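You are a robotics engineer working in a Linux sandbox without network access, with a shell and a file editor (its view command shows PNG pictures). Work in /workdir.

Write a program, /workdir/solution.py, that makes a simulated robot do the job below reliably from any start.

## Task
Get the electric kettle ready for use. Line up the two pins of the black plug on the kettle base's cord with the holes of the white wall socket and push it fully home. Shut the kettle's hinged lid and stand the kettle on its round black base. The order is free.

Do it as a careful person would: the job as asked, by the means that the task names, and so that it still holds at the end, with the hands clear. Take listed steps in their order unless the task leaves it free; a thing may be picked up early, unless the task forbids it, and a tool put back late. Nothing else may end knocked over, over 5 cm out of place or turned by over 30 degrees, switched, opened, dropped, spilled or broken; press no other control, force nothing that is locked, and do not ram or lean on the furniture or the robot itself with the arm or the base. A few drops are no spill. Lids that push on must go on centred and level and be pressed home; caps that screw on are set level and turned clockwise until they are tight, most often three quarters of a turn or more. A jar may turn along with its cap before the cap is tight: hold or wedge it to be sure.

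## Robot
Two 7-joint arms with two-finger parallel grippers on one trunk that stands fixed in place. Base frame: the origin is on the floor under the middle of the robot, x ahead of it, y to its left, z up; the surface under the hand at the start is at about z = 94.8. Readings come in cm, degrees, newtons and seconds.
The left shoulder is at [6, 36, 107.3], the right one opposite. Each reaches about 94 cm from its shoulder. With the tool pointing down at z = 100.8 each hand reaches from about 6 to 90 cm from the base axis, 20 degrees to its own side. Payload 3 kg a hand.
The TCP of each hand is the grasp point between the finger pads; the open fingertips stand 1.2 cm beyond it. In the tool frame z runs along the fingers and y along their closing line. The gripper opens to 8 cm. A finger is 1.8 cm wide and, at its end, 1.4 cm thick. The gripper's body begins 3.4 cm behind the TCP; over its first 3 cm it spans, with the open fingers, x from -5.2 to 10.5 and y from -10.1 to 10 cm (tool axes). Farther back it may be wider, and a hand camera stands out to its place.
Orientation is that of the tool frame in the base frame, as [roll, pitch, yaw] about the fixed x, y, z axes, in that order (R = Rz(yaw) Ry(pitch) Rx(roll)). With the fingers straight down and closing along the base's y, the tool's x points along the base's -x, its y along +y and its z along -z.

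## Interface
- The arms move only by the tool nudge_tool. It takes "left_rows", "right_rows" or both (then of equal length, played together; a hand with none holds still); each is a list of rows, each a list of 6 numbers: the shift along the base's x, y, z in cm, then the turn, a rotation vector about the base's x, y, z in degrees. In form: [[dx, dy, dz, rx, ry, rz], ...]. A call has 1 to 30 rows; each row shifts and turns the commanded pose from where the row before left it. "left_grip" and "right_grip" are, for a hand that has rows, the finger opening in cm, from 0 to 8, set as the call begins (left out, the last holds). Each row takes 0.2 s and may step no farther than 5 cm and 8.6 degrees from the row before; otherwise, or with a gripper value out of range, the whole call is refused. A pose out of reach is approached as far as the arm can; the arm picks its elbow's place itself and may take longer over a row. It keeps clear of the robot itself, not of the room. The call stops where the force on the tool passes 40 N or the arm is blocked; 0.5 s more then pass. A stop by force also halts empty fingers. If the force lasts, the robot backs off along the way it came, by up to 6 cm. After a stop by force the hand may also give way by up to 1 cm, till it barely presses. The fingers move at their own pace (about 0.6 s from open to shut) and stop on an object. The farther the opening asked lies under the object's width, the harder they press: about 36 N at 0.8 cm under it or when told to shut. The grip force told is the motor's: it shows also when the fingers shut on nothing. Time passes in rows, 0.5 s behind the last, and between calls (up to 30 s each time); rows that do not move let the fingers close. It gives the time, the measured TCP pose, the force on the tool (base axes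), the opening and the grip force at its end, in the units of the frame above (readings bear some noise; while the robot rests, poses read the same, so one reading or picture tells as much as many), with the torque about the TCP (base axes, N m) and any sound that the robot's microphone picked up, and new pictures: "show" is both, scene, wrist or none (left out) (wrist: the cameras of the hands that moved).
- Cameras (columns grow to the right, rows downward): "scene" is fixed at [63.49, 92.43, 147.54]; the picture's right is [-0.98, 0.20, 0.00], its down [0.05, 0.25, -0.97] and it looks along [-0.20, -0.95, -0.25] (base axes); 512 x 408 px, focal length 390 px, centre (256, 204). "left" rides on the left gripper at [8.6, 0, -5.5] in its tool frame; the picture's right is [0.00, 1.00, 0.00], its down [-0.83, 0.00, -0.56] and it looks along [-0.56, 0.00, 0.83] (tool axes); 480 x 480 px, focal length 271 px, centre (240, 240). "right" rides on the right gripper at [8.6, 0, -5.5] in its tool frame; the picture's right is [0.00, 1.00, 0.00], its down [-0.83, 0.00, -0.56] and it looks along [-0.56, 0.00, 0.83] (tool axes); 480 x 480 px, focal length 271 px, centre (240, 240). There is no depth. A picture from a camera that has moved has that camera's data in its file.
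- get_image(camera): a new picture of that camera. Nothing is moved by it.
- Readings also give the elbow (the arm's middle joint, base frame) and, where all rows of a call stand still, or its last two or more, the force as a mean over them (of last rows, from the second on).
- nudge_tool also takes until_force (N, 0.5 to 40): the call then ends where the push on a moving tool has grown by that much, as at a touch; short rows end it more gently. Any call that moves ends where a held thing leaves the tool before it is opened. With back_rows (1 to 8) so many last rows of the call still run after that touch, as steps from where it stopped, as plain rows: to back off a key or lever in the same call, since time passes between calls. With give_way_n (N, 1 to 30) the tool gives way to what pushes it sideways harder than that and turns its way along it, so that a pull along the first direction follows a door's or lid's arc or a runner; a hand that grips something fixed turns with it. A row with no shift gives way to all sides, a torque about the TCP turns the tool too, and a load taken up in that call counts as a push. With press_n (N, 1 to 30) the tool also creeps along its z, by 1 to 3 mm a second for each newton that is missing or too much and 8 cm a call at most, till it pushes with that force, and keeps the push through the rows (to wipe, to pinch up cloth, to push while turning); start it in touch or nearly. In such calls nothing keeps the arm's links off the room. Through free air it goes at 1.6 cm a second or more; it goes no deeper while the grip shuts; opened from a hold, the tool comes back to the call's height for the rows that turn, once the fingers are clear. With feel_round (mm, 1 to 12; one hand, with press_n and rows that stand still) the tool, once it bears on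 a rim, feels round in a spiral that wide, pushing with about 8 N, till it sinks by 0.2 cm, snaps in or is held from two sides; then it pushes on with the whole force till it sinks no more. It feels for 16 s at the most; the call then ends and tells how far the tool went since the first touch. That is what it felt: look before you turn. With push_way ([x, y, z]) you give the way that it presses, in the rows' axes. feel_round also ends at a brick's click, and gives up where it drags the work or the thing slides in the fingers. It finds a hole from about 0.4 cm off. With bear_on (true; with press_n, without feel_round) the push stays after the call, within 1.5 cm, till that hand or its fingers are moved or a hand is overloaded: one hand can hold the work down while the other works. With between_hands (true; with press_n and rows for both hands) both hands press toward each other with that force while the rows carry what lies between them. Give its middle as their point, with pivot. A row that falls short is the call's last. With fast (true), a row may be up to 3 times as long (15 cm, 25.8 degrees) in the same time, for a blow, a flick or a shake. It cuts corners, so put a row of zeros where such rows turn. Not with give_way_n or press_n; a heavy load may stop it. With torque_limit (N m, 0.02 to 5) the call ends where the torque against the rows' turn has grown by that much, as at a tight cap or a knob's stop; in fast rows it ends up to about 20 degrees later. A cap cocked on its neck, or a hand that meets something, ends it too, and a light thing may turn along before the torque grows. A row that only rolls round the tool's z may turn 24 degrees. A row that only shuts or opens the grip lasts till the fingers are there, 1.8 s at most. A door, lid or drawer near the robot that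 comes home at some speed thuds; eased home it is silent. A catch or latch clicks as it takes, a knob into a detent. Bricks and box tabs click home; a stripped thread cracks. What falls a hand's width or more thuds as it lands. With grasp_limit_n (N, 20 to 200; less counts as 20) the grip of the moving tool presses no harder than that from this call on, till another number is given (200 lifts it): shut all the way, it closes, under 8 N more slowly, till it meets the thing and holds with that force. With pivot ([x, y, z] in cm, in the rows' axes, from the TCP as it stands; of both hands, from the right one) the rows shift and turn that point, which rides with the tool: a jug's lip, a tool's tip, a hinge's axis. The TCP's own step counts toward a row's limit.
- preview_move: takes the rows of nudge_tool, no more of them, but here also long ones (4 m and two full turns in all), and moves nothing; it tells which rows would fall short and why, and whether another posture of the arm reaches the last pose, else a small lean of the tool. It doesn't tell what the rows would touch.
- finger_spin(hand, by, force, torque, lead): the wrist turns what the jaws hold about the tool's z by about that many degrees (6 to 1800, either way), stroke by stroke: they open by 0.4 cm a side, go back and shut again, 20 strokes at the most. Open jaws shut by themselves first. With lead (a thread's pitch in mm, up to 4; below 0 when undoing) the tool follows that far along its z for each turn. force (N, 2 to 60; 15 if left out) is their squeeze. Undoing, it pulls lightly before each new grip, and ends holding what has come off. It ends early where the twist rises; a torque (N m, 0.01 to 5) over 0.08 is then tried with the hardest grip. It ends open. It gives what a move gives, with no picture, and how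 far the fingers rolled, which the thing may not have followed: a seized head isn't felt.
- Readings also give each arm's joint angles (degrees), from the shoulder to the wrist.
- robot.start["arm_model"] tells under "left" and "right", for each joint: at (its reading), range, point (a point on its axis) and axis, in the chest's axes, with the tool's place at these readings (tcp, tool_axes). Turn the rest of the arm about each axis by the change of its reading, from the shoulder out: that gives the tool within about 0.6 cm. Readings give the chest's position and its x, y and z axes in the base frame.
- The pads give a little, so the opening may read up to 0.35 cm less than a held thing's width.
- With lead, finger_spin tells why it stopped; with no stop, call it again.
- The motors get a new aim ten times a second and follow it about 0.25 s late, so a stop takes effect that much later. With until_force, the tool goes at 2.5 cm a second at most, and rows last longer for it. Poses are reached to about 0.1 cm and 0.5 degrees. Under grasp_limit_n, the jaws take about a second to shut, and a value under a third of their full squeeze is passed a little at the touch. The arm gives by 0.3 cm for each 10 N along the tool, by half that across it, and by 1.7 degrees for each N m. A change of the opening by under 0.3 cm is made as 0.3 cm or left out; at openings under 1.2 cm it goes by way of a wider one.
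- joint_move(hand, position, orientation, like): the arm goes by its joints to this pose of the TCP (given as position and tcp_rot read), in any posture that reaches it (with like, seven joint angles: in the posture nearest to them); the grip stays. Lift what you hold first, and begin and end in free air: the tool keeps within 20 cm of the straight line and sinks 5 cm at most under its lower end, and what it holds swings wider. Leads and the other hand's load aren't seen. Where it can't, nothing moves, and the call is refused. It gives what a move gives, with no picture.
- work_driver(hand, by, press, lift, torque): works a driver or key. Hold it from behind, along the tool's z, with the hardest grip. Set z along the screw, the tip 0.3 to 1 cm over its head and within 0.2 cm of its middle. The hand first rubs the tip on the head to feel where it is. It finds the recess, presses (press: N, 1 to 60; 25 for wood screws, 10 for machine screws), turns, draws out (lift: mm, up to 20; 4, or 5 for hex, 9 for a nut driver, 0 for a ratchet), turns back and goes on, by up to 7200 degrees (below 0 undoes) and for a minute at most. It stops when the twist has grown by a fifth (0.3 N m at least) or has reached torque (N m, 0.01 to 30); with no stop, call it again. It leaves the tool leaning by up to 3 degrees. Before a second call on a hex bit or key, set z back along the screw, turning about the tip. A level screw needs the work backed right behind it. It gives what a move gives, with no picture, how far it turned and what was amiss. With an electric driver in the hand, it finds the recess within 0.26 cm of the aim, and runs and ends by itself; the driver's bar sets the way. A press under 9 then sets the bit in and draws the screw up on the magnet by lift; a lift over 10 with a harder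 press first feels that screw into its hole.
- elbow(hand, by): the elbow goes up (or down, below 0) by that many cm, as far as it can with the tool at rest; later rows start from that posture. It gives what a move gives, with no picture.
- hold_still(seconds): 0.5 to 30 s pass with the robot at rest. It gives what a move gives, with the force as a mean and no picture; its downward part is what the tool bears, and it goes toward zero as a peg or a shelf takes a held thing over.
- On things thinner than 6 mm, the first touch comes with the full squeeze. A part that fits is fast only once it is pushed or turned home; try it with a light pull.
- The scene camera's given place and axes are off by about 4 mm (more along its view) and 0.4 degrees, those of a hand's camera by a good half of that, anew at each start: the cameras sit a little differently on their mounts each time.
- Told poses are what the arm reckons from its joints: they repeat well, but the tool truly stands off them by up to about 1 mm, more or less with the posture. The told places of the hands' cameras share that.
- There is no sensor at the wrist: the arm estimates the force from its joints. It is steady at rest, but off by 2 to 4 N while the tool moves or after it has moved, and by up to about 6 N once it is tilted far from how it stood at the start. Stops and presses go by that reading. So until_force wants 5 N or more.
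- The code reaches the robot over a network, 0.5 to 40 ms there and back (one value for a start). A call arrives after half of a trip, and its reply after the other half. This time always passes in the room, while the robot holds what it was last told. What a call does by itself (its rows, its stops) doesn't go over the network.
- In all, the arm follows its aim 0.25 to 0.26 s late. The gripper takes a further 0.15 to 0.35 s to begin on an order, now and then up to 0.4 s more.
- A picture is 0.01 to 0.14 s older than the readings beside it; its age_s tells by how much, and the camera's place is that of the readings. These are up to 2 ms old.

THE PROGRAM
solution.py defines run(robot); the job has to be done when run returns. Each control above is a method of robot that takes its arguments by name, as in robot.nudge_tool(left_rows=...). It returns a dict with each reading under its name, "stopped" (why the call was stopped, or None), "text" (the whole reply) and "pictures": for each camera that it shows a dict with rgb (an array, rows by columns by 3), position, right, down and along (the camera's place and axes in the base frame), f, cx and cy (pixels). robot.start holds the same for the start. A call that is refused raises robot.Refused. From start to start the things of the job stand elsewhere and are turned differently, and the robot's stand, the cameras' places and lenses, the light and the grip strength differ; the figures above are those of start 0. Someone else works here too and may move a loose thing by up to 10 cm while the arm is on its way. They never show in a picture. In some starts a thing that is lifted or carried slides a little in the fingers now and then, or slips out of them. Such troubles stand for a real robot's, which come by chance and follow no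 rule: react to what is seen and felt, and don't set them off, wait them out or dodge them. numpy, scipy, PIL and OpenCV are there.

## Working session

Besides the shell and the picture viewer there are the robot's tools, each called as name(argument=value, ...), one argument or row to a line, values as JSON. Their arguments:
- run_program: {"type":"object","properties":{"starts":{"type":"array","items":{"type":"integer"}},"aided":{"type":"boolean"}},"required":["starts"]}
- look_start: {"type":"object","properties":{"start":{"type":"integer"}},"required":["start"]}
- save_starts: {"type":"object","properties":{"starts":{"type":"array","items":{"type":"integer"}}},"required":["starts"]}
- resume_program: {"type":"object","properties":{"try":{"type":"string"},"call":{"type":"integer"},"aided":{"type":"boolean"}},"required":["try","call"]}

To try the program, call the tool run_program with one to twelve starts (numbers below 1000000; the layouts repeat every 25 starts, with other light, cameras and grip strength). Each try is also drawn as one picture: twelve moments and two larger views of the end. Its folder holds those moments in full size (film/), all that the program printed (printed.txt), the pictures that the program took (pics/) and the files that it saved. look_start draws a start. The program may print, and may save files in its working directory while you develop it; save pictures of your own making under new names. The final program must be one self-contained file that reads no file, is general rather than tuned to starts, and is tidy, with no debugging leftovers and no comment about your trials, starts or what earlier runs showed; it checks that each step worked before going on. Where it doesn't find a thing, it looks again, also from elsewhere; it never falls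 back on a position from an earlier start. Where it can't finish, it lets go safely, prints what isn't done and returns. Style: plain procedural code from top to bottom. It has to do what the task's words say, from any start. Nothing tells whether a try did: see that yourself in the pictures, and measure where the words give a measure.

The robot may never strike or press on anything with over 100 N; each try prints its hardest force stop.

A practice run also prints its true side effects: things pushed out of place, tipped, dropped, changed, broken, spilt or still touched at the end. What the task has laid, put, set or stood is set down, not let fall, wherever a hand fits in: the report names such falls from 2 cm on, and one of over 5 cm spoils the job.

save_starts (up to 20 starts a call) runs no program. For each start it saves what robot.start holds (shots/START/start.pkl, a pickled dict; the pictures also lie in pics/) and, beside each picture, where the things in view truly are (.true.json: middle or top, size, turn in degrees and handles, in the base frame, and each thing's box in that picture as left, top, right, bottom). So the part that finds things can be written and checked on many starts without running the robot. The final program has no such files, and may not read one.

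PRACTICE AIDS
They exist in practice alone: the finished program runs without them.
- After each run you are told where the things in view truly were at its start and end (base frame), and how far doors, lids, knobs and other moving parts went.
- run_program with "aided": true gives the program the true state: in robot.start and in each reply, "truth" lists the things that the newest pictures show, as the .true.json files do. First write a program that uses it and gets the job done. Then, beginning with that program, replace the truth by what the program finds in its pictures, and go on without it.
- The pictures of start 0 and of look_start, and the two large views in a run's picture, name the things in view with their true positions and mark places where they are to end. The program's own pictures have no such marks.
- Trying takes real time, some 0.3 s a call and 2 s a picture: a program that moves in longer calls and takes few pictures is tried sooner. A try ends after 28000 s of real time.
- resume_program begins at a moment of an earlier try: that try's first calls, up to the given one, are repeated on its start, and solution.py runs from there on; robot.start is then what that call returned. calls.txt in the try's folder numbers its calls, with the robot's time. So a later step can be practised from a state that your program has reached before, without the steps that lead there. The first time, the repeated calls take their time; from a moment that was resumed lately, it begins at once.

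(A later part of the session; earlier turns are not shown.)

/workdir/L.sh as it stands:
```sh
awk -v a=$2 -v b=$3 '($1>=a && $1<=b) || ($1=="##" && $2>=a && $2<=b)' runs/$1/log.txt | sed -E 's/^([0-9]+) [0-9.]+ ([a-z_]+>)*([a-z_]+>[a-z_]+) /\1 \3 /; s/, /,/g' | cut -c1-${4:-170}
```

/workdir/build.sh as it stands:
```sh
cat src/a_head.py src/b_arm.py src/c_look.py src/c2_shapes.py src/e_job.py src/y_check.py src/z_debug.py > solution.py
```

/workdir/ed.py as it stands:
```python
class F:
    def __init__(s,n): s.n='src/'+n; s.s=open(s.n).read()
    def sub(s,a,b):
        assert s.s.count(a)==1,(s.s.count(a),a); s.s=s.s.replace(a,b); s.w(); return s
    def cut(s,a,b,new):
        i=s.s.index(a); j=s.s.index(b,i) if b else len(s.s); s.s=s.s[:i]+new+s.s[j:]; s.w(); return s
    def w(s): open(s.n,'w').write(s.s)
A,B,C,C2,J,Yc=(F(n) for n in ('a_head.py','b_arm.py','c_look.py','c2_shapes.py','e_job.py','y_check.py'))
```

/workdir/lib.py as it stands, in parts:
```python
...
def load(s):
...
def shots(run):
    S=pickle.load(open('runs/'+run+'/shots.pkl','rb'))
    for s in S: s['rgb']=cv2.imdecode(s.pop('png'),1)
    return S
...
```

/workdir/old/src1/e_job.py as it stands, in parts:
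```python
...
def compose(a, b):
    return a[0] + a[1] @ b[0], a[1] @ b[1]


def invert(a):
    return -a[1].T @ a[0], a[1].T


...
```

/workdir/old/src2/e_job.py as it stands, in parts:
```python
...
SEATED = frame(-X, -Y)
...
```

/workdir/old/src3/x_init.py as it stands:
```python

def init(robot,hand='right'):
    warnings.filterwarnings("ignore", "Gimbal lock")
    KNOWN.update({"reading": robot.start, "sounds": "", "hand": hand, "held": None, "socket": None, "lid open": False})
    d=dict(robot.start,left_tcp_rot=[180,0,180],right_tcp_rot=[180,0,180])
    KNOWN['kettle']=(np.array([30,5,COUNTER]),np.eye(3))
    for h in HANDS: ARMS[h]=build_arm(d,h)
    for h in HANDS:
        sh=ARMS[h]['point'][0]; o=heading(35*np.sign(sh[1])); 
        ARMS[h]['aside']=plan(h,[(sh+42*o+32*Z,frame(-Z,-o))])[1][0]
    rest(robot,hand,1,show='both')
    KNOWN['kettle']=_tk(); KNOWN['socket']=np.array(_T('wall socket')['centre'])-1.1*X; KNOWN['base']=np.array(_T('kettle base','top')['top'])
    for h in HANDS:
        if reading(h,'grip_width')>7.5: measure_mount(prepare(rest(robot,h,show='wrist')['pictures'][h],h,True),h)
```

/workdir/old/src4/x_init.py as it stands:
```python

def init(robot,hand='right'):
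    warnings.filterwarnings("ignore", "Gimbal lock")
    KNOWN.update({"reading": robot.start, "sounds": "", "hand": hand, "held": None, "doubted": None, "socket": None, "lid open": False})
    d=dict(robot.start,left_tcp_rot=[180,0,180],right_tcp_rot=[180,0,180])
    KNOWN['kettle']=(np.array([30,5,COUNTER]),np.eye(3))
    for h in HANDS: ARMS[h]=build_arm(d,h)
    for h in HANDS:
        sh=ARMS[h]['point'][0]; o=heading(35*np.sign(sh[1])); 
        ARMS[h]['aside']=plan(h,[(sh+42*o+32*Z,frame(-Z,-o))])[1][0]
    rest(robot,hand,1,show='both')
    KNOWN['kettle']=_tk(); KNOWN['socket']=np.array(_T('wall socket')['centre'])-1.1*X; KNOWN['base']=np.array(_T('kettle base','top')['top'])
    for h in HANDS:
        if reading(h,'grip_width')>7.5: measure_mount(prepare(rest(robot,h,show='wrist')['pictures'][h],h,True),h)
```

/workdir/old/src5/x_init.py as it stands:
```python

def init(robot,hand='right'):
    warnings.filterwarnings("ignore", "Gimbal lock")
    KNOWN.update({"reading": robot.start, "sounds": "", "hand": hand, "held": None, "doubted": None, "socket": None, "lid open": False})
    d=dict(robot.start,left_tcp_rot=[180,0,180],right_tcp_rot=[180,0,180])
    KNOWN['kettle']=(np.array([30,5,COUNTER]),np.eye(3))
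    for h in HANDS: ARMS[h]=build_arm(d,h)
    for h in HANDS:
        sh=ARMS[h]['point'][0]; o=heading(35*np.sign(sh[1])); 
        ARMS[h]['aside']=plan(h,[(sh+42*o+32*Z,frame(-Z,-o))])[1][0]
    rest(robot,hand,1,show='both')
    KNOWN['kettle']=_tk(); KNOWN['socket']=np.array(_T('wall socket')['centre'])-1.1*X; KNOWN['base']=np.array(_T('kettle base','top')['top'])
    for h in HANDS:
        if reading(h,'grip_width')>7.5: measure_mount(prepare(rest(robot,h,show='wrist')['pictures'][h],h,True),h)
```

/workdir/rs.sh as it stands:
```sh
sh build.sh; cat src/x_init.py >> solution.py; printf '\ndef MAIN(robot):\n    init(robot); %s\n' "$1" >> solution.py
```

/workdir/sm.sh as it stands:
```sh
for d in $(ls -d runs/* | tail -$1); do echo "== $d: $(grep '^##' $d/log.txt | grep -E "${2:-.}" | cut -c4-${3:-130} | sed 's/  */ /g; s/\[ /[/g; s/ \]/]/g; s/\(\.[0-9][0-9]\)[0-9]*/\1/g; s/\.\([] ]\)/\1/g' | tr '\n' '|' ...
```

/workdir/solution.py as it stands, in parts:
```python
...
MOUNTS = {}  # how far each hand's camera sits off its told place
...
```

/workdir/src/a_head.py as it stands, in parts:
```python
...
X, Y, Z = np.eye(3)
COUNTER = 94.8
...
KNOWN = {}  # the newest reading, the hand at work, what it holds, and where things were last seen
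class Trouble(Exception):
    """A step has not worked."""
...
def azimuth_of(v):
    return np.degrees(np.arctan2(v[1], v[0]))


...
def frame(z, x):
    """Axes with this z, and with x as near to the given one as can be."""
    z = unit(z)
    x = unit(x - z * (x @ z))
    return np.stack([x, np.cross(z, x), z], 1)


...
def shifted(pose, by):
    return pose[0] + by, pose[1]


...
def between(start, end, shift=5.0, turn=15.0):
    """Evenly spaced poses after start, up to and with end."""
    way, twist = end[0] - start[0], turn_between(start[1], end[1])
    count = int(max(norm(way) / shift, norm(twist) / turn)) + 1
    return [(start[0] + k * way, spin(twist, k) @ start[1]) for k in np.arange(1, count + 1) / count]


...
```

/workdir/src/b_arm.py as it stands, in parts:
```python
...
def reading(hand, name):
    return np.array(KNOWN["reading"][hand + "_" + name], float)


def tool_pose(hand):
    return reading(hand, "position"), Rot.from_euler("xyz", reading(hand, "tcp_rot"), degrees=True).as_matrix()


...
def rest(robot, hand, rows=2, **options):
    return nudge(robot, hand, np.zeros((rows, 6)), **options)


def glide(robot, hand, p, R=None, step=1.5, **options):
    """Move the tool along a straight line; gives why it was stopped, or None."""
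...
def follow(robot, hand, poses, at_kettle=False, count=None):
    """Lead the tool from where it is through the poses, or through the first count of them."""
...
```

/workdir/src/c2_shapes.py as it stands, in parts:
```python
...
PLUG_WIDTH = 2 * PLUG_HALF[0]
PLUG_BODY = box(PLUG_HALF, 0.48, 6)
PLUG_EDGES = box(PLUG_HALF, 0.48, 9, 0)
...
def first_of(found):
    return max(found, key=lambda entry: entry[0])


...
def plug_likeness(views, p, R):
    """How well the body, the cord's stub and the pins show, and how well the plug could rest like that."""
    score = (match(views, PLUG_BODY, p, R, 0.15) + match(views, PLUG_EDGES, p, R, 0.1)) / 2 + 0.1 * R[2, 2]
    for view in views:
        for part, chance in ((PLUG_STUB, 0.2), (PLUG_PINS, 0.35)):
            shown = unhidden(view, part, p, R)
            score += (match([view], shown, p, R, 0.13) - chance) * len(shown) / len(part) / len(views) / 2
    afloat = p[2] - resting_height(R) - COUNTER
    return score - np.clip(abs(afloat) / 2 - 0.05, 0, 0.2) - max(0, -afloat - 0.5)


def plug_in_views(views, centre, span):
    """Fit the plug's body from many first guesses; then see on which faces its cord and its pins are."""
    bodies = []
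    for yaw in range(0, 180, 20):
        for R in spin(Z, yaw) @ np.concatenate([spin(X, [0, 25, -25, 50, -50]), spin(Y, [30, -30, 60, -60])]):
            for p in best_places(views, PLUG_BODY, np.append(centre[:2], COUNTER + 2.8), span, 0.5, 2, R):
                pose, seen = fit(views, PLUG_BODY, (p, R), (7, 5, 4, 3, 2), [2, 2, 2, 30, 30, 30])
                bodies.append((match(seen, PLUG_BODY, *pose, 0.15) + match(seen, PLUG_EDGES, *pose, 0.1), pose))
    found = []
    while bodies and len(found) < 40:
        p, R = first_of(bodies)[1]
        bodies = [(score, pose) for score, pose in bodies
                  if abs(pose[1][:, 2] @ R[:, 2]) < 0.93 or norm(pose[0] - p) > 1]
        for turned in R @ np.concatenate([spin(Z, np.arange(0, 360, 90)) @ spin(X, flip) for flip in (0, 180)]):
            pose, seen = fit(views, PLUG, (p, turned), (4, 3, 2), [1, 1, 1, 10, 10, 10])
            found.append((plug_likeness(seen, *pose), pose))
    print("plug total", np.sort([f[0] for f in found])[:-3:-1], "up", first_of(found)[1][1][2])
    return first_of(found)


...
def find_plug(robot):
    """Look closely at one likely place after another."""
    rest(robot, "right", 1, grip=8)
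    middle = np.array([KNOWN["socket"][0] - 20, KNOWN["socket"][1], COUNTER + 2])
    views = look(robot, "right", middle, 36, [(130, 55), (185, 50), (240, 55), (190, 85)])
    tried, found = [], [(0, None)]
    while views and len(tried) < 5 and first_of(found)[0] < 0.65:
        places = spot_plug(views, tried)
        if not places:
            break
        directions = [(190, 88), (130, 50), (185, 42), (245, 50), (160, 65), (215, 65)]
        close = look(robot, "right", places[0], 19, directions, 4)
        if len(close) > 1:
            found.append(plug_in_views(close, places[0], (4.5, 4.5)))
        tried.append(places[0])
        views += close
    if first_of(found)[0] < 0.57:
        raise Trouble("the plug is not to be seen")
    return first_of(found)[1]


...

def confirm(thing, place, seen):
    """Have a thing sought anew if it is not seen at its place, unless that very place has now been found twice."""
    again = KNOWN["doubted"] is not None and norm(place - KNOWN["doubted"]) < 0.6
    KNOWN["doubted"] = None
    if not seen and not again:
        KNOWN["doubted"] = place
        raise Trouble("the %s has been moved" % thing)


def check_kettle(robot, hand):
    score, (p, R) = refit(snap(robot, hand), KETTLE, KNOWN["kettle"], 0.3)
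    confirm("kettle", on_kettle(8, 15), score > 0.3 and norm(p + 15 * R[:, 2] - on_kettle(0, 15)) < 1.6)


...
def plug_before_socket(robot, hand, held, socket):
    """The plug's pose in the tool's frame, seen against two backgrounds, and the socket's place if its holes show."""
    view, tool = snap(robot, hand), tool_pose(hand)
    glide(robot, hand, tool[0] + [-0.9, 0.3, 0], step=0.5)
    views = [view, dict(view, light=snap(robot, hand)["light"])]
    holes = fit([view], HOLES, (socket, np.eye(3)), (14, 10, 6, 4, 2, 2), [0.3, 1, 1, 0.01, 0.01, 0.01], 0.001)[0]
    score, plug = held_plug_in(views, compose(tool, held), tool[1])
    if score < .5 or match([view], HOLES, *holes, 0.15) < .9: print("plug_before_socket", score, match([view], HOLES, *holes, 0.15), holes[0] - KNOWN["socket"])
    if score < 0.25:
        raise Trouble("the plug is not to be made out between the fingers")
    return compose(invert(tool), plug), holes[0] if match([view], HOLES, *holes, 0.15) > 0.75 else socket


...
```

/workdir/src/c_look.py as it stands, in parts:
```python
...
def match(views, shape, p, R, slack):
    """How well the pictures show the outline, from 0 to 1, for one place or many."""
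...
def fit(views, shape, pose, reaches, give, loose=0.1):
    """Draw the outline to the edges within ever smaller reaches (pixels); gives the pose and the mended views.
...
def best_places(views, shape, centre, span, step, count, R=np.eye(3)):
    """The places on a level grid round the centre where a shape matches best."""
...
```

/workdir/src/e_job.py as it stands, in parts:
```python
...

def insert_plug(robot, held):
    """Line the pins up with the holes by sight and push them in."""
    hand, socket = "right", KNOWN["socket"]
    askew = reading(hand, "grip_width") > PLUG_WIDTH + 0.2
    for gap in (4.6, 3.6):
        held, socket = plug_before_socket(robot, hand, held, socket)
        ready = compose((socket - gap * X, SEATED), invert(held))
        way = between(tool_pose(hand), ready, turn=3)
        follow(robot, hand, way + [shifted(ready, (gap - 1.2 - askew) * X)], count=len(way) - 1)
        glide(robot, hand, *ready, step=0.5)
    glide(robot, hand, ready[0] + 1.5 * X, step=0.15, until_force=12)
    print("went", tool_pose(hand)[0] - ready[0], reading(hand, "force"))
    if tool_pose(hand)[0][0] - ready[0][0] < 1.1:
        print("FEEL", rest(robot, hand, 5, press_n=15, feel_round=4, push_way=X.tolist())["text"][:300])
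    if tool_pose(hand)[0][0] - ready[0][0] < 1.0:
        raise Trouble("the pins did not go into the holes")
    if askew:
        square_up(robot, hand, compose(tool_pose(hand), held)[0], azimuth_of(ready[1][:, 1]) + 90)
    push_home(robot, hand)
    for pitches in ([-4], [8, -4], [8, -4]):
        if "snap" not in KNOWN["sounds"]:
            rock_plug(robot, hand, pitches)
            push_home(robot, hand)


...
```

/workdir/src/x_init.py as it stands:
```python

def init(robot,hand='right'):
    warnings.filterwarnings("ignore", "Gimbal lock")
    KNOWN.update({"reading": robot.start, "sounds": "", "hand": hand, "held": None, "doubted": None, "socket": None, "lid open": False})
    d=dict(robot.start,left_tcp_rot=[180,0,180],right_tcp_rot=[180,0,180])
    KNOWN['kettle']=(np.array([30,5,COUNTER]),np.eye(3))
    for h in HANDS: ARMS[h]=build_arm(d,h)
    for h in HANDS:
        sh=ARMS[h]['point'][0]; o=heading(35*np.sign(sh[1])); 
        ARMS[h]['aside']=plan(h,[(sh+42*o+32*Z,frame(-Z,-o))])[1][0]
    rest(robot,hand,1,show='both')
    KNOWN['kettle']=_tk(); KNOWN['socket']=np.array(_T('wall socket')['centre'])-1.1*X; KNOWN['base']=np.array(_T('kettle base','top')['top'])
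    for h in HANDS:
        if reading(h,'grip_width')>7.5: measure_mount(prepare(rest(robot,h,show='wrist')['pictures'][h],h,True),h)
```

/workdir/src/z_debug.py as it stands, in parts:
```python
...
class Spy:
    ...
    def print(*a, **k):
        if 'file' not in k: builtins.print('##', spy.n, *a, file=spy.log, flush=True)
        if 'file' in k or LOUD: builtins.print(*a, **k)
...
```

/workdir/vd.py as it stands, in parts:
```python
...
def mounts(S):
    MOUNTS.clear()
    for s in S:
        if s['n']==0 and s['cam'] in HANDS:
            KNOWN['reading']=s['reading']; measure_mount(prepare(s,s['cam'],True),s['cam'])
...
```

```bash
cd /workdir && cat > /tmp/e.py <<'E'
from ed import *
C2.sub('''    score = (match(views, PLUG_BODY, p, R, 0.15) + match(views, PLUG_EDGES, p, R, 0.1)) / 2 + 0.1 * R[2, 2]''',
'''    score = match(views, PLUG_EDGES, p, R, 0.1) + 0.1 * R[2, 2]''')
C2.sub('''            for p in best_places(views, PLUG_BODY, np.append(centre[:2], COUNTER + 2.8), span, 0.5, 2, R):
                pose, seen = fit(views, PLUG_BODY, (p, R), (7, 5, 4, 3, 2), [2, 2, 2, 30, 30, 30])
                bodies.append((match(seen, PLUG_BODY, *pose, 0.15) + match(seen, PLUG_EDGES, *pose, 0.1), pose))
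''','''            for shape, up, count in ((PLUG_BODY, 2.8, 2), (PLUG_EDGES, 4, 1)):
                for p in best_places(views, shape, np.append(centre[:2], COUNTER + up), span, 0.5, count, R):
                    pose, seen = fit(views, shape, (p, R), (7, 5, 4, 3, 2), [2, 2, 2, 30, 30, 30])
                    bodies.append((match(seen, PLUG_BODY, *pose, 0.15) + match(seen, PLUG_EDGES, *pose, 0.1), pose))
''')
C2.sub("first_of(found)[0] < 0.65:","first_of(found)[0] < 0.67:").sub("first_of(found)[0] < 0.57:","first_of(found)[0] < 0.58:")
J.cut('def insert_plug','    if askew:\n        square_up','''def line_up(robot, hand, held, askew):
    """Bring the pins before the holes by sight; gives the plug's pose in the tool's frame."""
    socket = KNOWN["socket"]
    for gap in (4.6, 3.6):
        held, socket = plug_before_socket(robot, hand, held, socket)
        ready = compose((socket - gap * X, SEATED), invert(held))
        way = between(tool_pose(hand), ready, turn=3)
        follow(robot, hand, way + [shifted(ready, (gap - 1.2 - askew) * X)], count=len(way) - 1)
        glide(robot, hand, *ready, step=0.5)
    return held


def enter_holes(robot, hand, spiral):
    """Move the pins forward, feeling round for the holes if they bear on the face; gives whether they went in."""
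    start = tool_pose(hand)[0]
    glide(robot, hand, start + 1.5 * X, step=0.15, until_force=12)
    print("went", tool_pose(hand)[0] - start, reading(hand, "force"))
    if tool_pose(hand)[0][0] - start[0] < 1.1:
        print("FEEL", rest(robot, hand, 5, press_n=15, feel_round=spiral, push_way=X.tolist())["stopped"])
    return tool_pose(hand)[0][0] - start[0] > 1.0


def insert_plug(robot, held):
    """Put the pins into the holes and push the plug home."""
    hand = "right"
    for spiral in (4, 8):
        askew = reading(hand, "grip_width") > PLUG_WIDTH + 0.2
        held = line_up(robot, hand, held, askew)
        if enter_holes(robot, hand, spiral):
            break
        glide(robot, hand, tool_pose(hand)[0] - 2 * X, step=0.5)
    else:
        raise Trouble("the pins did not go into the holes")
''')
J.sub("azimuth_of(ready[1][:, 1]) + 90)","azimuth_of(tool_pose(hand)[1][:, 1]) + 90)")
E
PYTHONPATH=. python /tmp/e.py; cat final.py; sed -n '/^def insert_plug/,/^def press_plug/p' src/e_job.py
```

```text
import re
s=''.join(open('src/'+n).read() for n in ('a_head.py','b_arm.py','c_look.py','c2_shapes.py','e_job.py'))
s=re.sub(r'print\("FEEL", (rest\(.*\))\["text"\]\[:300\]\)',r'\1',s)
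s=''.join(l for l in s.splitlines(True) if 'print(' not in l or 'Not done' in l)
open('solution.py','w').write(s.rstrip()+'\n'); compile(s,'s','exec')
print(len(s.splitlines()),'lines; longest',max(map(len,s.splitlines())))
def insert_plug(robot, held):
    """Put the pins into the holes and push the plug home."""
    hand = "right"
    for spiral in (4, 8):
        askew = reading(hand, "grip_width") > PLUG_WIDTH + 0.2
        held = line_up(robot, hand, held, askew)
        if enter_holes(robot, hand, spiral):
            break
        glide(robot, hand, tool_pose(hand)[0] - 2 * X, step=0.5)
    else:
        raise Trouble("the pins did not go into the holes")
    if askew:
        square_up(robot, hand, compose(tool_pose(hand), held)[0], azimuth_of(tool_pose(hand)[1][:, 1]) + 90)
    push_home(robot, hand)
    for pitches in ([-4], [8, -4], [8, -4]):
        if "snap" not in KNOWN["sounds"]:
            rock_plug(robot, hand, pitches)
            push_home(robot, hand)


def press_plug(robot):
```

```bash
cd /workdir && sed -i 's/\\\["text"\\\]\\\[:300\\\]/\\["stopped"\\]/' final.py && grep FEEL final.py && sh rs.sh "KNOWN['held']='plug'; MOUNTS['right']=np.array($(python -c "
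from vd import *
S=shots('034_start574'); mounts(S); print(MOUNTS['right'].tolist())")); insert_plug(robot, compose(invert(tool_pose('right')), (KNOWN['socket']-5*X, SEATED))); release(robot,'right',8); glide(robot,'right',tool_pose('right')[0]-6*X+Z); plug_gap(robot)"; tail -2 solution.py
```

```text
s=re.sub(r'print\("FEEL", (rest\(.*\))\["stopped"\]\)',r'\1',s)
def MAIN(robot):
    init(robot); KNOWN['held']='plug'; MOUNTS['right']=np.array([0.03850874875434161, -0.022825467041018205, 0.37455927610212114]); insert_plug(robot, compose(invert(tool_pose('right')), (KNOWN['socket']-5*X, SEATED))); release(robot,'right',8); glide(robot,'right',tool_pose('right')[0]-6*X+Z); plug_gap(robot)
```

resume_program(
  try="034_start574",
  call=90,
  aided=true,
)

```text
start 574: the program ran to its end; ended at 206 s after 36 calls; force stops 0; side effects: none; picture: runs/036_start574/film.png
truly, at the start (base frame, cm): kettle plug middle [68.3, -0.6, 96.9], turned -18.0 degrees; wall socket middle [95.2, -21.5, 103.6], turned -90.0 degrees; kettle lid middle [31.0, -2.4, 120.4], turned to 81.8 degrees (shut 0.0, open 82.0); kettle middle [32.1, -4.2, 104.6], turned 119.0 degrees; kettle base top [83.7, -4.8, 96.5], turned 94.0 degrees; kettle switch middle [39.4, 2.5, 97.0], turned to 0.0 degrees (shut 0.0, open 14.0)
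truly, at the end (base frame, cm): kettle plug middle [93.7, -21.5, 103.6], turned -90.0 degrees; wall socket middle [95.2, -21.5, 103.6], turned -90.0 degrees; kettle lid middle [33.4, -6.7, 114.7], turned to -0.0 degrees (shut 0.0, open 82.0); kettle middle [32.1, -4.2, 104.6], turned 119.0 degrees; kettle base top [86.0, -9.1, 96.5], turned -136.0 degrees; kettle base cord middle [90.4, -20.9, 98.2]; teacup middle [102.0, -14.5, 113.1], turned -50.0 degrees; teacup middle [102.0, -27.0, 113.1], turned -40.0 degrees; kettle base middle [86.0, -9.1, 95.9], turned -136.0 degrees; teacup middle [102.0, -2.0, 113.1], turned -60.0 degrees; kitchen scale middle [80.0, -35.0, 95.7], turned -90.0 degrees; tumbler middle [113.0, -20.0, 114.6], turned -90.0 degrees; tumbler middle [113.0, -10.5, 114.6], turned -90.0 degrees; kitchen scale tare button middle [71.4, -40.5, 96.7], slid to -0.0 (shut 0.0, open 0.2); tumbler middle [113.0, -1.0, 114.6], turned -90.0 degrees; dish cloth middle [58.2, -27.2, 94.9], its own corners [[47.8, -16.3, 95.1], [47.2, -37.0, 94.9], [68.1, -37.7, 94.9], [68.6, -17.0, 94.9]], 100% lying open
truly, parts that move: kettle lid turns from 0 (shut) to 82 (open) degrees: 81.8 at the start, -0 to 81.8 on the way, -0 at the end; kettle switch turns from 0 (shut) to 14 (open) degrees: 0 at the start, 0 to 0 on the way, 0 at the end; soap pump slides from 0 (shut) to 14 (open) mm: -0 at the start, -0 to -0 on the way, -0 at the end; spray bottle trigger turns from 0 (shut) to 20 (open) degrees: -0 at the start, -0 to -0 on the way, -0 at the end; kitchen scale tare button slides from 0 (shut) to 2 (open) mm: -0 at the start, -0 to -0 on the way, -0 at the end
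```

```bash
cd /workdir && sh sm.sh 1 . 160
```

```text
== runs/036_start574: 5 E inhand [-0.1 0 0] [0 -26 -1] 116|17 E inhand [0 -0 0.1] [0 -1 1] 90|19 went [1.33 0.06 0.15] [-8.9 -1.3 2]|25 pushed snap [-20.1 -1.5 1.4]|36 plug_gap 0.85 [0.11 0.02 0.03] [0.37 -0.07 0.11]|
```

```bash
cd /workdir && cat >> solution.py <<'E'
_eh=enter_holes
def enter_holes(robot,hand,spiral):
    if spiral==4: glide(robot,hand,tool_pose(hand)[0]+[0,0,.9],step=.5)
    else: glide(robot,hand,tool_pose(hand)[0]+[0,0,.5],step=.5)
    return _eh(robot,hand,spiral)
E
```

```text
(no output)
```

resume_program(
  try="034_start574",
  call=90,
  aided=true,
)

```text
start 574: the program ran to its end; ended at 240 s after 53 calls; force stops 0; side effects: none; picture: runs/037_start574/film.png
truly, at the start (base frame, cm): kettle plug middle [68.3, -0.6, 96.9], turned -18.0 degrees; wall socket middle [95.2, -21.5, 103.6], turned -90.0 degrees; kettle lid middle [31.0, -2.4, 120.4], turned to 81.8 degrees (shut 0.0, open 82.0); kettle middle [32.1, -4.2, 104.6], turned 119.0 degrees; kettle base top [83.7, -4.8, 96.5], turned 94.0 degrees; kettle switch middle [39.4, 2.5, 97.0], turned to 0.0 degrees (shut 0.0, open 14.0)
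truly, at the end (base frame, cm): kettle plug middle [93.8, -21.5, 103.6], turned -90.0 degrees; wall socket middle [95.2, -21.5, 103.6], turned -90.0 degrees; kettle lid middle [33.4, -6.7, 114.7], turned to -0.0 degrees (shut 0.0, open 82.0); kettle middle [32.1, -4.2, 104.6], turned 119.0 degrees; kettle base top [86.0, -9.0, 96.5], turned -135.0 degrees; kettle base cord middle [90.5, -20.9, 98.1]; teacup middle [102.0, -14.5, 113.1], turned -50.0 degrees; teacup middle [102.0, -27.0, 113.1], turned -40.0 degrees; kettle base middle [86.0, -9.0, 96.0], turned -135.0 degrees; teacup middle [102.0, -2.0, 113.1], turned -60.0 degrees; kitchen scale middle [80.0, -35.0, 95.7], turned -90.0 degrees; tumbler middle [113.0, -20.0, 114.6], turned -90.0 degrees; tumbler middle [113.0, -10.5, 114.6], turned -90.0 degrees; kitchen scale tare button middle [71.4, -40.5, 96.7], slid to -0.0 (shut 0.0, open 0.2); tumbler middle [113.0, -1.0, 114.6], turned -90.0 degrees; dish cloth middle [58.2, -27.2, 94.9], its own corners [[47.8, -16.3, 95.1], [47.2, -37.0, 94.9], [68.1, -37.7, 94.9], [68.6, -17.0, 94.9]], 100% lying open
truly, parts that move: kettle lid turns from 0 (shut) to 82 (open) degrees: 81.8 at the start, -0 to 81.8 on the way, -0 at the end; kettle switch turns from 0 (shut) to 14 (open) degrees: 0 at the start, 0 to 0 on the way, 0 at the end; kitchen scale tare button slides from 0 (shut) to 2 (open) mm: -0 at the start, -0 to -0 on the way, -0 at the end
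```

```bash
cd /workdir && sh sm.sh 1 . 260; sh rs.sh "KNOWN['base']=np.array([83.7,-4.8,96.5]); MOUNTS['right']=np.array([0.0385, -0.0228, 0.3746]); print(attempt(robot,plug_in,3))"
```

```text
== runs/037_start574: 5 E inhand [-0.1 0 0] [-0 -26 -1] 116|17 E inhand [0 -0 -0] [-0 -5 1] 90|21 went [0.53 0 -0.05] [-2.7 -1.8 -2.9]|22 FEEL stopped in row 5 (right hand): it sank and bears again, or is held from two sides; the commanded pose is now the measured one|26 pushed [-36.6 -5.9 -2.7]|35 pushed [-34.7 -6.3 -4.3]|43 pushed snap [-23.5 -2.1 -9.7]|53 plug_gap 0.88 [0.07 0.01 0.01] [0.29 0.49 0.21]|
```

resume_program(
  try="034_start574",
  call=119,
  aided=true,
)

```text
start 574: the program ran to its end; ended at 858 s after 279 calls; force stops 1, the hardest at 46 N; side effects: none; picture: runs/038_start574/film.png
truly, at the start (base frame, cm): kettle plug middle [68.3, -0.6, 96.9], turned -18.0 degrees; wall socket middle [95.2, -21.5, 103.6], turned -90.0 degrees; kettle lid middle [31.0, -2.4, 120.4], turned to 81.8 degrees (shut 0.0, open 82.0); kettle middle [32.1, -4.2, 104.6], turned 119.0 degrees; kettle base top [83.7, -4.8, 96.5], turned 94.0 degrees; kettle switch middle [39.4, 2.5, 97.0], turned to 0.0 degrees (shut 0.0, open 14.0)
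truly, at the end (base frame, cm): kettle plug middle [93.8, -21.5, 103.6], turned -90.0 degrees; wall socket middle [95.2, -21.5, 103.6], turned -90.0 degrees; kettle lid middle [33.4, -6.7, 114.7], turned to -0.0 degrees (shut 0.0, open 82.0); kettle middle [32.1, -4.2, 104.6], turned 119.0 degrees; kettle base top [86.0, -8.3, 96.5], turned -133.0 degrees; kettle base cord middle [90.7, -20.7, 98.0]; teacup middle [102.0, -14.5, 113.1], turned -50.0 degrees; teacup middle [102.0, -27.0, 113.1], turned -40.0 degrees; kettle base middle [86.0, -8.3, 95.9], turned -133.0 degrees; teacup middle [102.0, -2.0, 113.1], turned -60.0 degrees; kitchen scale middle [80.0, -35.0, 95.7], turned -90.0 degrees; tumbler middle [113.0, -20.0, 114.6], turned -90.0 degrees; tumbler middle [113.0, -10.5, 114.6], turned -90.0 degrees; kitchen scale tare button middle [71.4, -40.5, 96.7], slid to -0.0 (shut 0.0, open 0.2); tumbler middle [113.0, -1.0, 114.6], turned -90.0 degrees; dish cloth middle [58.2, -27.2, 94.9], its own corners [[47.8, -16.3, 95.1], [47.2, -37.0, 94.9], [68.1, -37.7, 94.9], [68.6, -17.0, 94.9]], 100% lying open
truly, parts that move: kettle lid turns from 0 (shut) to 82 (open) degrees: 81.8 at the start, -0 to 81.8 on the way, -0 at the end; kettle switch turns from 0 (shut) to 14 (open) degrees: 0 at the start, 0 to 0 on the way, 0 at the end; kitchen scale tare button slides from 0 (shut) to 2 (open) mm: -0 at the start, -0 to -0 on the way, -0 at the end; soap pump slides from 0 (shut) to 14 (open) mm: -0 at the start, -0 to -0 on the way, -0 at the end
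```

```bash
cd /workdir && sh sm.sh 1 . 160
```

```text
== runs/038_start574: 9 plug_gap 0.11 [-1.46 0.05 -0.02] [0.57 -9.21 -0.46]|18 E spot [4, 5, 3, 24]|29 plug total [0.62 0.59] up [0.13 0.73 0.67]|29 E plug 0.62 [-0.7 -0.2 -0.5] [48 -3 12] 54|29 E spot [7, 21, 24, 35]|37 plug total [0.45 0.4] up [0.19 0.59 0.79]|37 E plug 0.45 [0.8 -0.5 -1.7] [31 38 132] 54|37 E spot [5, 9, 21, 13]|47 plug total [0.43 0.43] up [-0.09 -0.54 0.83]|47 E plug 0.43 [-4.2 2.9 -1.5] [-32 -15 67] 54|47 E spot [35, 9, 21, 14]|47 E spot [9, 21, 14, 24]|57 plug total [0.4 0.37] up [0.74 -0.3 0.6]|57 E plug 0.40 [0.2 3.8 -1.9] [34 -51 102] 54|85 plug_before_socket 0.35 0.99 [0.02 -0.12 -0.22]|85 E inhand [-2.1 0.5 1.9] [0 -3 -0] 78|89 plug_before_socket 0.40 0.99 [-0.01 -0.13 -0.19]|89 E inhand [-1.9 0.6 2] [0 0 0] 75|91 went [0.05 0.11 -0.15] [-8.2 -1.5 -1.4]|92 FEEL None|96 plug_before_socket 0.37 0.99 [0.01 -0.13 -0.19]|96 E inhand [-1.7 0.4 2.2] [-0 4 0] 66|101 plug_before_socket 0.40 0.99 [0.01 -0.13 -0.2]|101 E inhand [-1.8 0.4 2.1] [-0 1 0] 70|103 went [0.66 0.08 -0.03] [-2.4 -1.8 -1.7]|104 FEEL None|119 TROUBLE plug_in the pins did not go into the holes|130 plug_gap 0.12 [-1.4 0.07 -0.01] [-0.5 -8.31 -2.63]|139 E spot [4, 20, 27, 10]|150 plug total [0.64 0.59] up [-0.51 0.11 0.86]|150 E plug 0.64 [-0.6 -0.4 -0.8] [4 31 10] 44|150 E spot [5, 17, 17, 4]|160 plug total [0.48 0.37] up [-0.84 0.13 0.53]|160 E plug 0.48 [0.1 -1.2 -1] [10 57 -2] 44|160 E spot [17, 38, 25, 20]|169 plug total [0.41 0.39] up [-0.08 0.63 0.77]|169 E plug 0.41 [2.5 -19.8 -1.2] [37 -20 -67] 44|169 E spot [16, 10, 4, 14]|180 plug total [0.27 0.25] up [0.73 -0.1 0.67]|180 E plug 0.27 [11.5 12.5 -1.2] [-22 -43 -37] 44|180 E spot [10, 38, 40, 4]|188 plug total [0.31 0.26] up [-0.07 0.71 0.7]|188 E plug 0.31 [12.7 -1.2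 -1.2] [36 32 67] 44|195 TROUBLE plug_in the plug is not between the fingers|205 plug_gap 0.12 [-1.5 0.02 0.01] [1.2 -8.94 0.36]|214 E spot [4, 4, 17, 24]|224 plug total [0.66 0.65] up [-0.09 0.52 0.85]|224 E plug 0.66 [-0.5 -0 -0.2] [31 5 -0] 32|224 E spot [4, 14, 18, 7]|233 plug total [0.73 0.72] up [-0.06 0.5 0.86]|233 E plug 0.73 [-0.7 -0.1 -0.2] [30 3 -1] 32|256 E inhand [-0 0 -0] [-0 -0 -1] 92|260 E inhand [-0 0 -0.1] [-0 -0 0] 91|262 went [1.18 0.02 -0.09] [-5.1 -2.2 -4.6]|270 pushed snap [-21.5 -5.3 -4]|279 plug_gap 0.88 [0.05 0.03 0.06] [0.22 0.05 0.42]|279 None|
```

```bash
cd /workdir && python - <<'E'
import pickle,numpy as np
D=pickle.load(open('v/heldc2.pkl','rb'))
w=[0,.5,.25,.1,.25,-.25,-1]
print(sorted((round(float(np.nanmax(F@w)),2),r,wd) for r,n,t,wd,F,e in D)[:10])
import lib
print([ (s['n'],s['stack'][-2]) for s in lib.shots('038_start574') if 55<s['n']<105 or 186<s['n']<196])
E
sh L.sh 038_start574 58 84 190; grep -n "40 N\|passe" runs/038_start574/log.txt | cut -c1-260
```

```text
[(0.4, '010_start24', 3.58), (0.48, '015_start20', 3.58), (0.49, '023_start16', 3.56), (0.49, '026_start216', 3.57), (0.49, '027_start320', 3.64), (0.5, '027_start313', 3.57), (0.51, '014_start0', 3.57), (0.51, '014_start5', 3.58), (0.51, '015_start11', 3.56), (0.51, '024_start15', 3.55)]
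[(57, 'look'), (61, 'check_plug'), (83, 'plug_before_socket'), (85, 'plug_before_socket'), (87, 'plug_before_socket'), (89, 'plug_before_socket'), (94, 'plug_before_socket'), (96, 'plug_before_socket'), (99, 'plug_before_socket'), (101, 'plug_before_socket'), (188, 'look'), (191, 'check_plug')]
58 361.4 MAIN>plug_in>fetch_plug>grasp_plug>pick_plug>travel>take_posture r [77.71,-11.09,106.76] [1,36,20,74,10,62,-23] F [0.0,0.8,-3.5] M [-0.1,0.1,-0.13] w 7.95   plug[68.0,-5.4,98.2]/-63
59 363.0 MAIN>plug_in>fetch_plug>grasp_plug>pick_plug>travel>take_posture r [79.88,-9.6,118.29] [-10,28,38,82,-30,41,-60] F [-0.5,-1.9,-1.3] M [0.06,-0.21,-0.1] w 7.95   plug[68.0,-5.4,98.2]
60 365.7 MAIN>plug_in>fetch_plug>grasp_plug>pick_plug>travel>take_posture r [66.18,-5.77,102.11] [-38,35,68,116,-74,26,-142] F [-2.5,-0.8,-0.6] M [0.12,-0.38,-0.05] w 7.95   plug[68.0,-5.4,9
61 366.6 MAIN>plug_in>fetch_plug>grasp_plug>pick_plug>check_plug>snap r [66.19,-5.76,102.12] [-38,35,68,116,-74,26,-142] F [-2.5,-0.7,-0.5] M [0.13,-0.4,-0.06] w 7.95   plug[68.0,-5.4,98.2]/
62 367.7 MAIN>plug_in>fetch_plug>grasp_plug>pick_plug r [66.19,-5.76,102.12] [-38,35,68,116,-74,26,-142] F [-2.6,-0.6,-0.4] M [0.13,-0.38,-0.04] w 4.46   plug[68.0,-5.4,98.2]/-63.0/54 ttle[3
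63 368.8 MAIN>plug_in>fetch_plug>grasp_plug>pick_plug>reach>glide r [66.3,-6.13,101.09] [-38,36,66,116,-76,25,-141] F [-2.4,-0.8,-0.2] M [-0.13,-0.1,-0.13] w 4.46   plug[68.0,-5.4,98.2]/-63.
64 370.3 MAIN>plug_in>fetch_plug>grasp_plug>pick_plug>reach>glide r [66.74,-5.96,100.07] [-36,37,64,115,-77,24,-140] F [-1.4,-2.4,-1.5] M [0.12,-0.23,-0.06] w 4.46  stopped in row 5 (right h
65 371.2 MAIN>plug_in>fetch_plug>grasp_plug>pick_plug>glide r [66.14,-5.89,102.03] [-38,35,67,116,-74,26,-142] F [-0.2,-3.0,-2.2] M [0.24,-0.16,0.13] w 4.46   plug[68.1,-5.4,98.2]/-63.0/54 t
66 372.1 MAIN>plug_in>fetch_plug>grasp_plug>pick_plug r [66.11,-5.85,102.04] [-38,35,67,116,-74,26,-142] F [-1.4,-2.6,-1.5] M [0.24,-0.17,0.07] w 3.86   plug[68.1,-5.4,98.2]/-63.0/54 ttle[32
67 373.2 MAIN>plug_in>fetch_plug>grasp_plug>pick_plug>reach>glide r [66.28,-6.07,101.12] [-38,36,66,116,-75,24,-141] F [-0.2,-1.3,-1.3] M [0.06,-0.08,0.16] w 3.86   plug[68.1,-5.4,98.2]/-63.
68 375.1 MAIN>plug_in>fetch_plug>grasp_plug>pick_plug>reach>glide r [66.89,-5.76,99.31] [-34,37,62,114,-78,24,-139] F [0.4,-2.9,3.4] M [-0.01,0.06,0.12] w 3.6  stopped in row 5 (right hand):
69 376.0 MAIN>plug_in>fetch_plug>grasp_plug>pick_plug>take r [66.92,-5.9,99.28] [-34,37,62,114,-78,24,-139] F [0.9,-3.5,1.5] M [0.15,-0.01,0.14] w 3.53   plug[68.5,-5.5,96.9]/-58.0/38 ttle[3
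70 376.9 MAIN>plug_in>fetch_plug>follow>take_posture r [66.29,-5.8,101.39] [-36,34,64,116,-74,24,-141] F [-0.6,-1.6,-2.3] M [0.12,-0.1,-0.07] w 3.53   plug[67.9,-5.3,99.0]/-58.0/38 ttle[32.1
71 377.8 MAIN>plug_in>fetch_plug>follow>take_posture r [68.82,-8.5,101.67] [-33,32,61,113,-70,30,-140] F [-1.0,0.3,-2.1] M [-0.12,0.06,0.08] w 3.53   plug[70.4,-8.4,99.2]/-65.0/36 ttle[32.1,
72 378.6 MAIN>plug_in>fetch_plug>follow>take_posture r [71.29,-11.18,101.82] [-32,33,60,108,-68,37,-137] F [-0.7,-1.5,0.0] M [0.11,0.24,-0.1] w 3.53   plug[72.7,-11.4,99.3]/-73.0/35 ttle[32.
73 379.5 MAIN>plug_in>fetch_plug>follow>take_posture r [73.8,-13.94,102.09] [-31,35,58,103,-64,42,-136] F [-0.4,0.4,-3.9] M [-0.3,-0.15,-0.15] w 3.53   plug[75.1,-14.3,99.5]/-80.0/32 ttle[32
74 380.3 MAIN>plug_in>fetch_plug>follow>take_posture r [76.29,-16.66,102.21] [-30,38,56,98,-61,45,-134] F [-4.0,-1.3,-2.1] M [-0.11,-0.23,0.1] w 3.53   plug[77.5,-17.0,99.6]/-87.0/29 ttle[32
75 381.2 MAIN>plug_in>fetch_plug>follow>take_posture r [78.8,-19.42,102.46] [-32,42,58,93,-57,48,-135] F [-3.2,-1.0,-3.9] M [-0.03,-0.09,-0.08] w 3.53   plug[79.9,-19.7,99.8]/-92.0/25 ttle[3
76 382.1 MAIN>plug_in>fetch_plug>follow>take_posture r [80.28,-19.74,102.62] [-32,42,56,94,-66,40,-128] F [-3.7,0.0,-1.7] M [-0.22,-0.19,0.01] w 3.53   plug[81.7,-20.0,100.1]/-93.0/32 ttle[3
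77 383.0 MAIN>plug_in>fetch_plug>follow>take_posture r [81.6,-20.05,102.82] [-29,40,50,94,-74,32,-121] F [-2.2,0.5,-2.1] M [-0.13,-0.04,0.04] w 3.53   plug[83.3,-20.3,100.5]/-94.0/40 ttle[32
78 384.0 MAIN>plug_in>fetch_plug>follow>take_posture r [82.95,-20.38,102.96] [-24,39,42,93,-84,24,-110] F [-2.9,-1.3,-2.2] M [-0.15,0.06,-0.04] w 3.53   plug[85.0,-20.6,100.9]/-95.0/47 ttle[
79 385.0 MAIN>plug_in>fetch_plug>follow>take_posture r [84.37,-20.65,103.17] [-21,40,36,89,-99,19,-95] F [-1.3,-2.6,-2.5] M [-0.07,-0.05,0.22] w 3.53   plug[86.6,-20.9,101.4]/-95.0/55 ttle[3
80 386.2 MAIN>plug_in>fetch_plug>follow>take_posture r [85.76,-20.92,103.27] [-16,41,31,85,-117,18,-76] F [-3.6,-2.4,-3.9] M [-0.05,-0.26,0.18] w 3.53   plug[88.3,-21.2,101.8]/-96.0/63 ttle[
81 387.3 MAIN>plug_in>fetch_plug>follow>take_posture r [87.27,-21.21,103.45] [-15,43,30,82,-135,20,-60] F [-4.2,-0.9,-2.8] M [-0.02,-0.15,0.13] w 3.53   plug[89.9,-21.4,102.4]/-96.0/70 ttle[
82 388.4 MAIN>plug_in>fetch_plug>follow>take_posture r [88.63,-21.44,103.56] [-15,45,33,80,-150,27,-48] F [-4.0,-1.3,-3.0] M [-0.08,-0.16,0.07] w 3.53   plug[91.4,-21.7,102.9]/-96.0/78 ttle[
83 389.3 MAIN>plug_in>fetch_plug>insert_plug>line_up>plug_before_socket>snap r [88.65,-21.44,103.64] [-15,45,33,80,-150,27,-48] F [-3.0,-0.6,-2.6] M [-0.06,-0.1,-0.01] w 3.53   plug[91.4,-21
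84 390.2 MAIN>plug_in>fetch_plug>insert_plug>line_up>plug_before_socket>glide r [87.77,-21.19,103.62] [-16,43,33,83,-151,28,-47] F [0.8,-1.3,0.7] M [0.06,0.27,0.18] w 3.53   plug[90.6,-21.4,
110:91 405.5 MAIN>plug_in>fetch_plug>insert_plug>enter_holes>glide r [89.53, -21.68, 102.53] [-14, 48, 30, 76, -145, 22, -53] F [-8.2, -1.5, -1.4] M [-0.11, 0.07, 0.32] w 3.53  stopped in row 4 (right hand): the force on the tool passed its limit at 46 N (the 
```

```bash
cd /workdir && cat > /tmp/e.py <<'E'
from ed import *
C2.cut('def confirm','def check_kettle','''def confirm(thing, place, seen):
    """Have a thing sought anew if it is not well seen at its place, unless that place has been doubted before."""
    if not seen and all(norm(place - doubted) > 0.6 for doubted in KNOWN["doubted"]):
        KNOWN["doubted"].append(place)
        raise Trouble("the %s is not where it was expected" % thing)


''')
C2.sub('''        raise Trouble("the plug is not to be made out between the fingers")
''','''        raise Trouble("the plug is not to be made out between the fingers")
    confirm("plug", KNOWN["socket"], score > 0.42)
''')
J.sub('"doubted": None','"doubted": []')
E
PYTHONPATH=. python /tmp/e.py; sed -i 's/"doubted": None/"doubted": []/' src/x_init.py; sh build.sh; python -c "import solution"
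```

```text
(no output)
```

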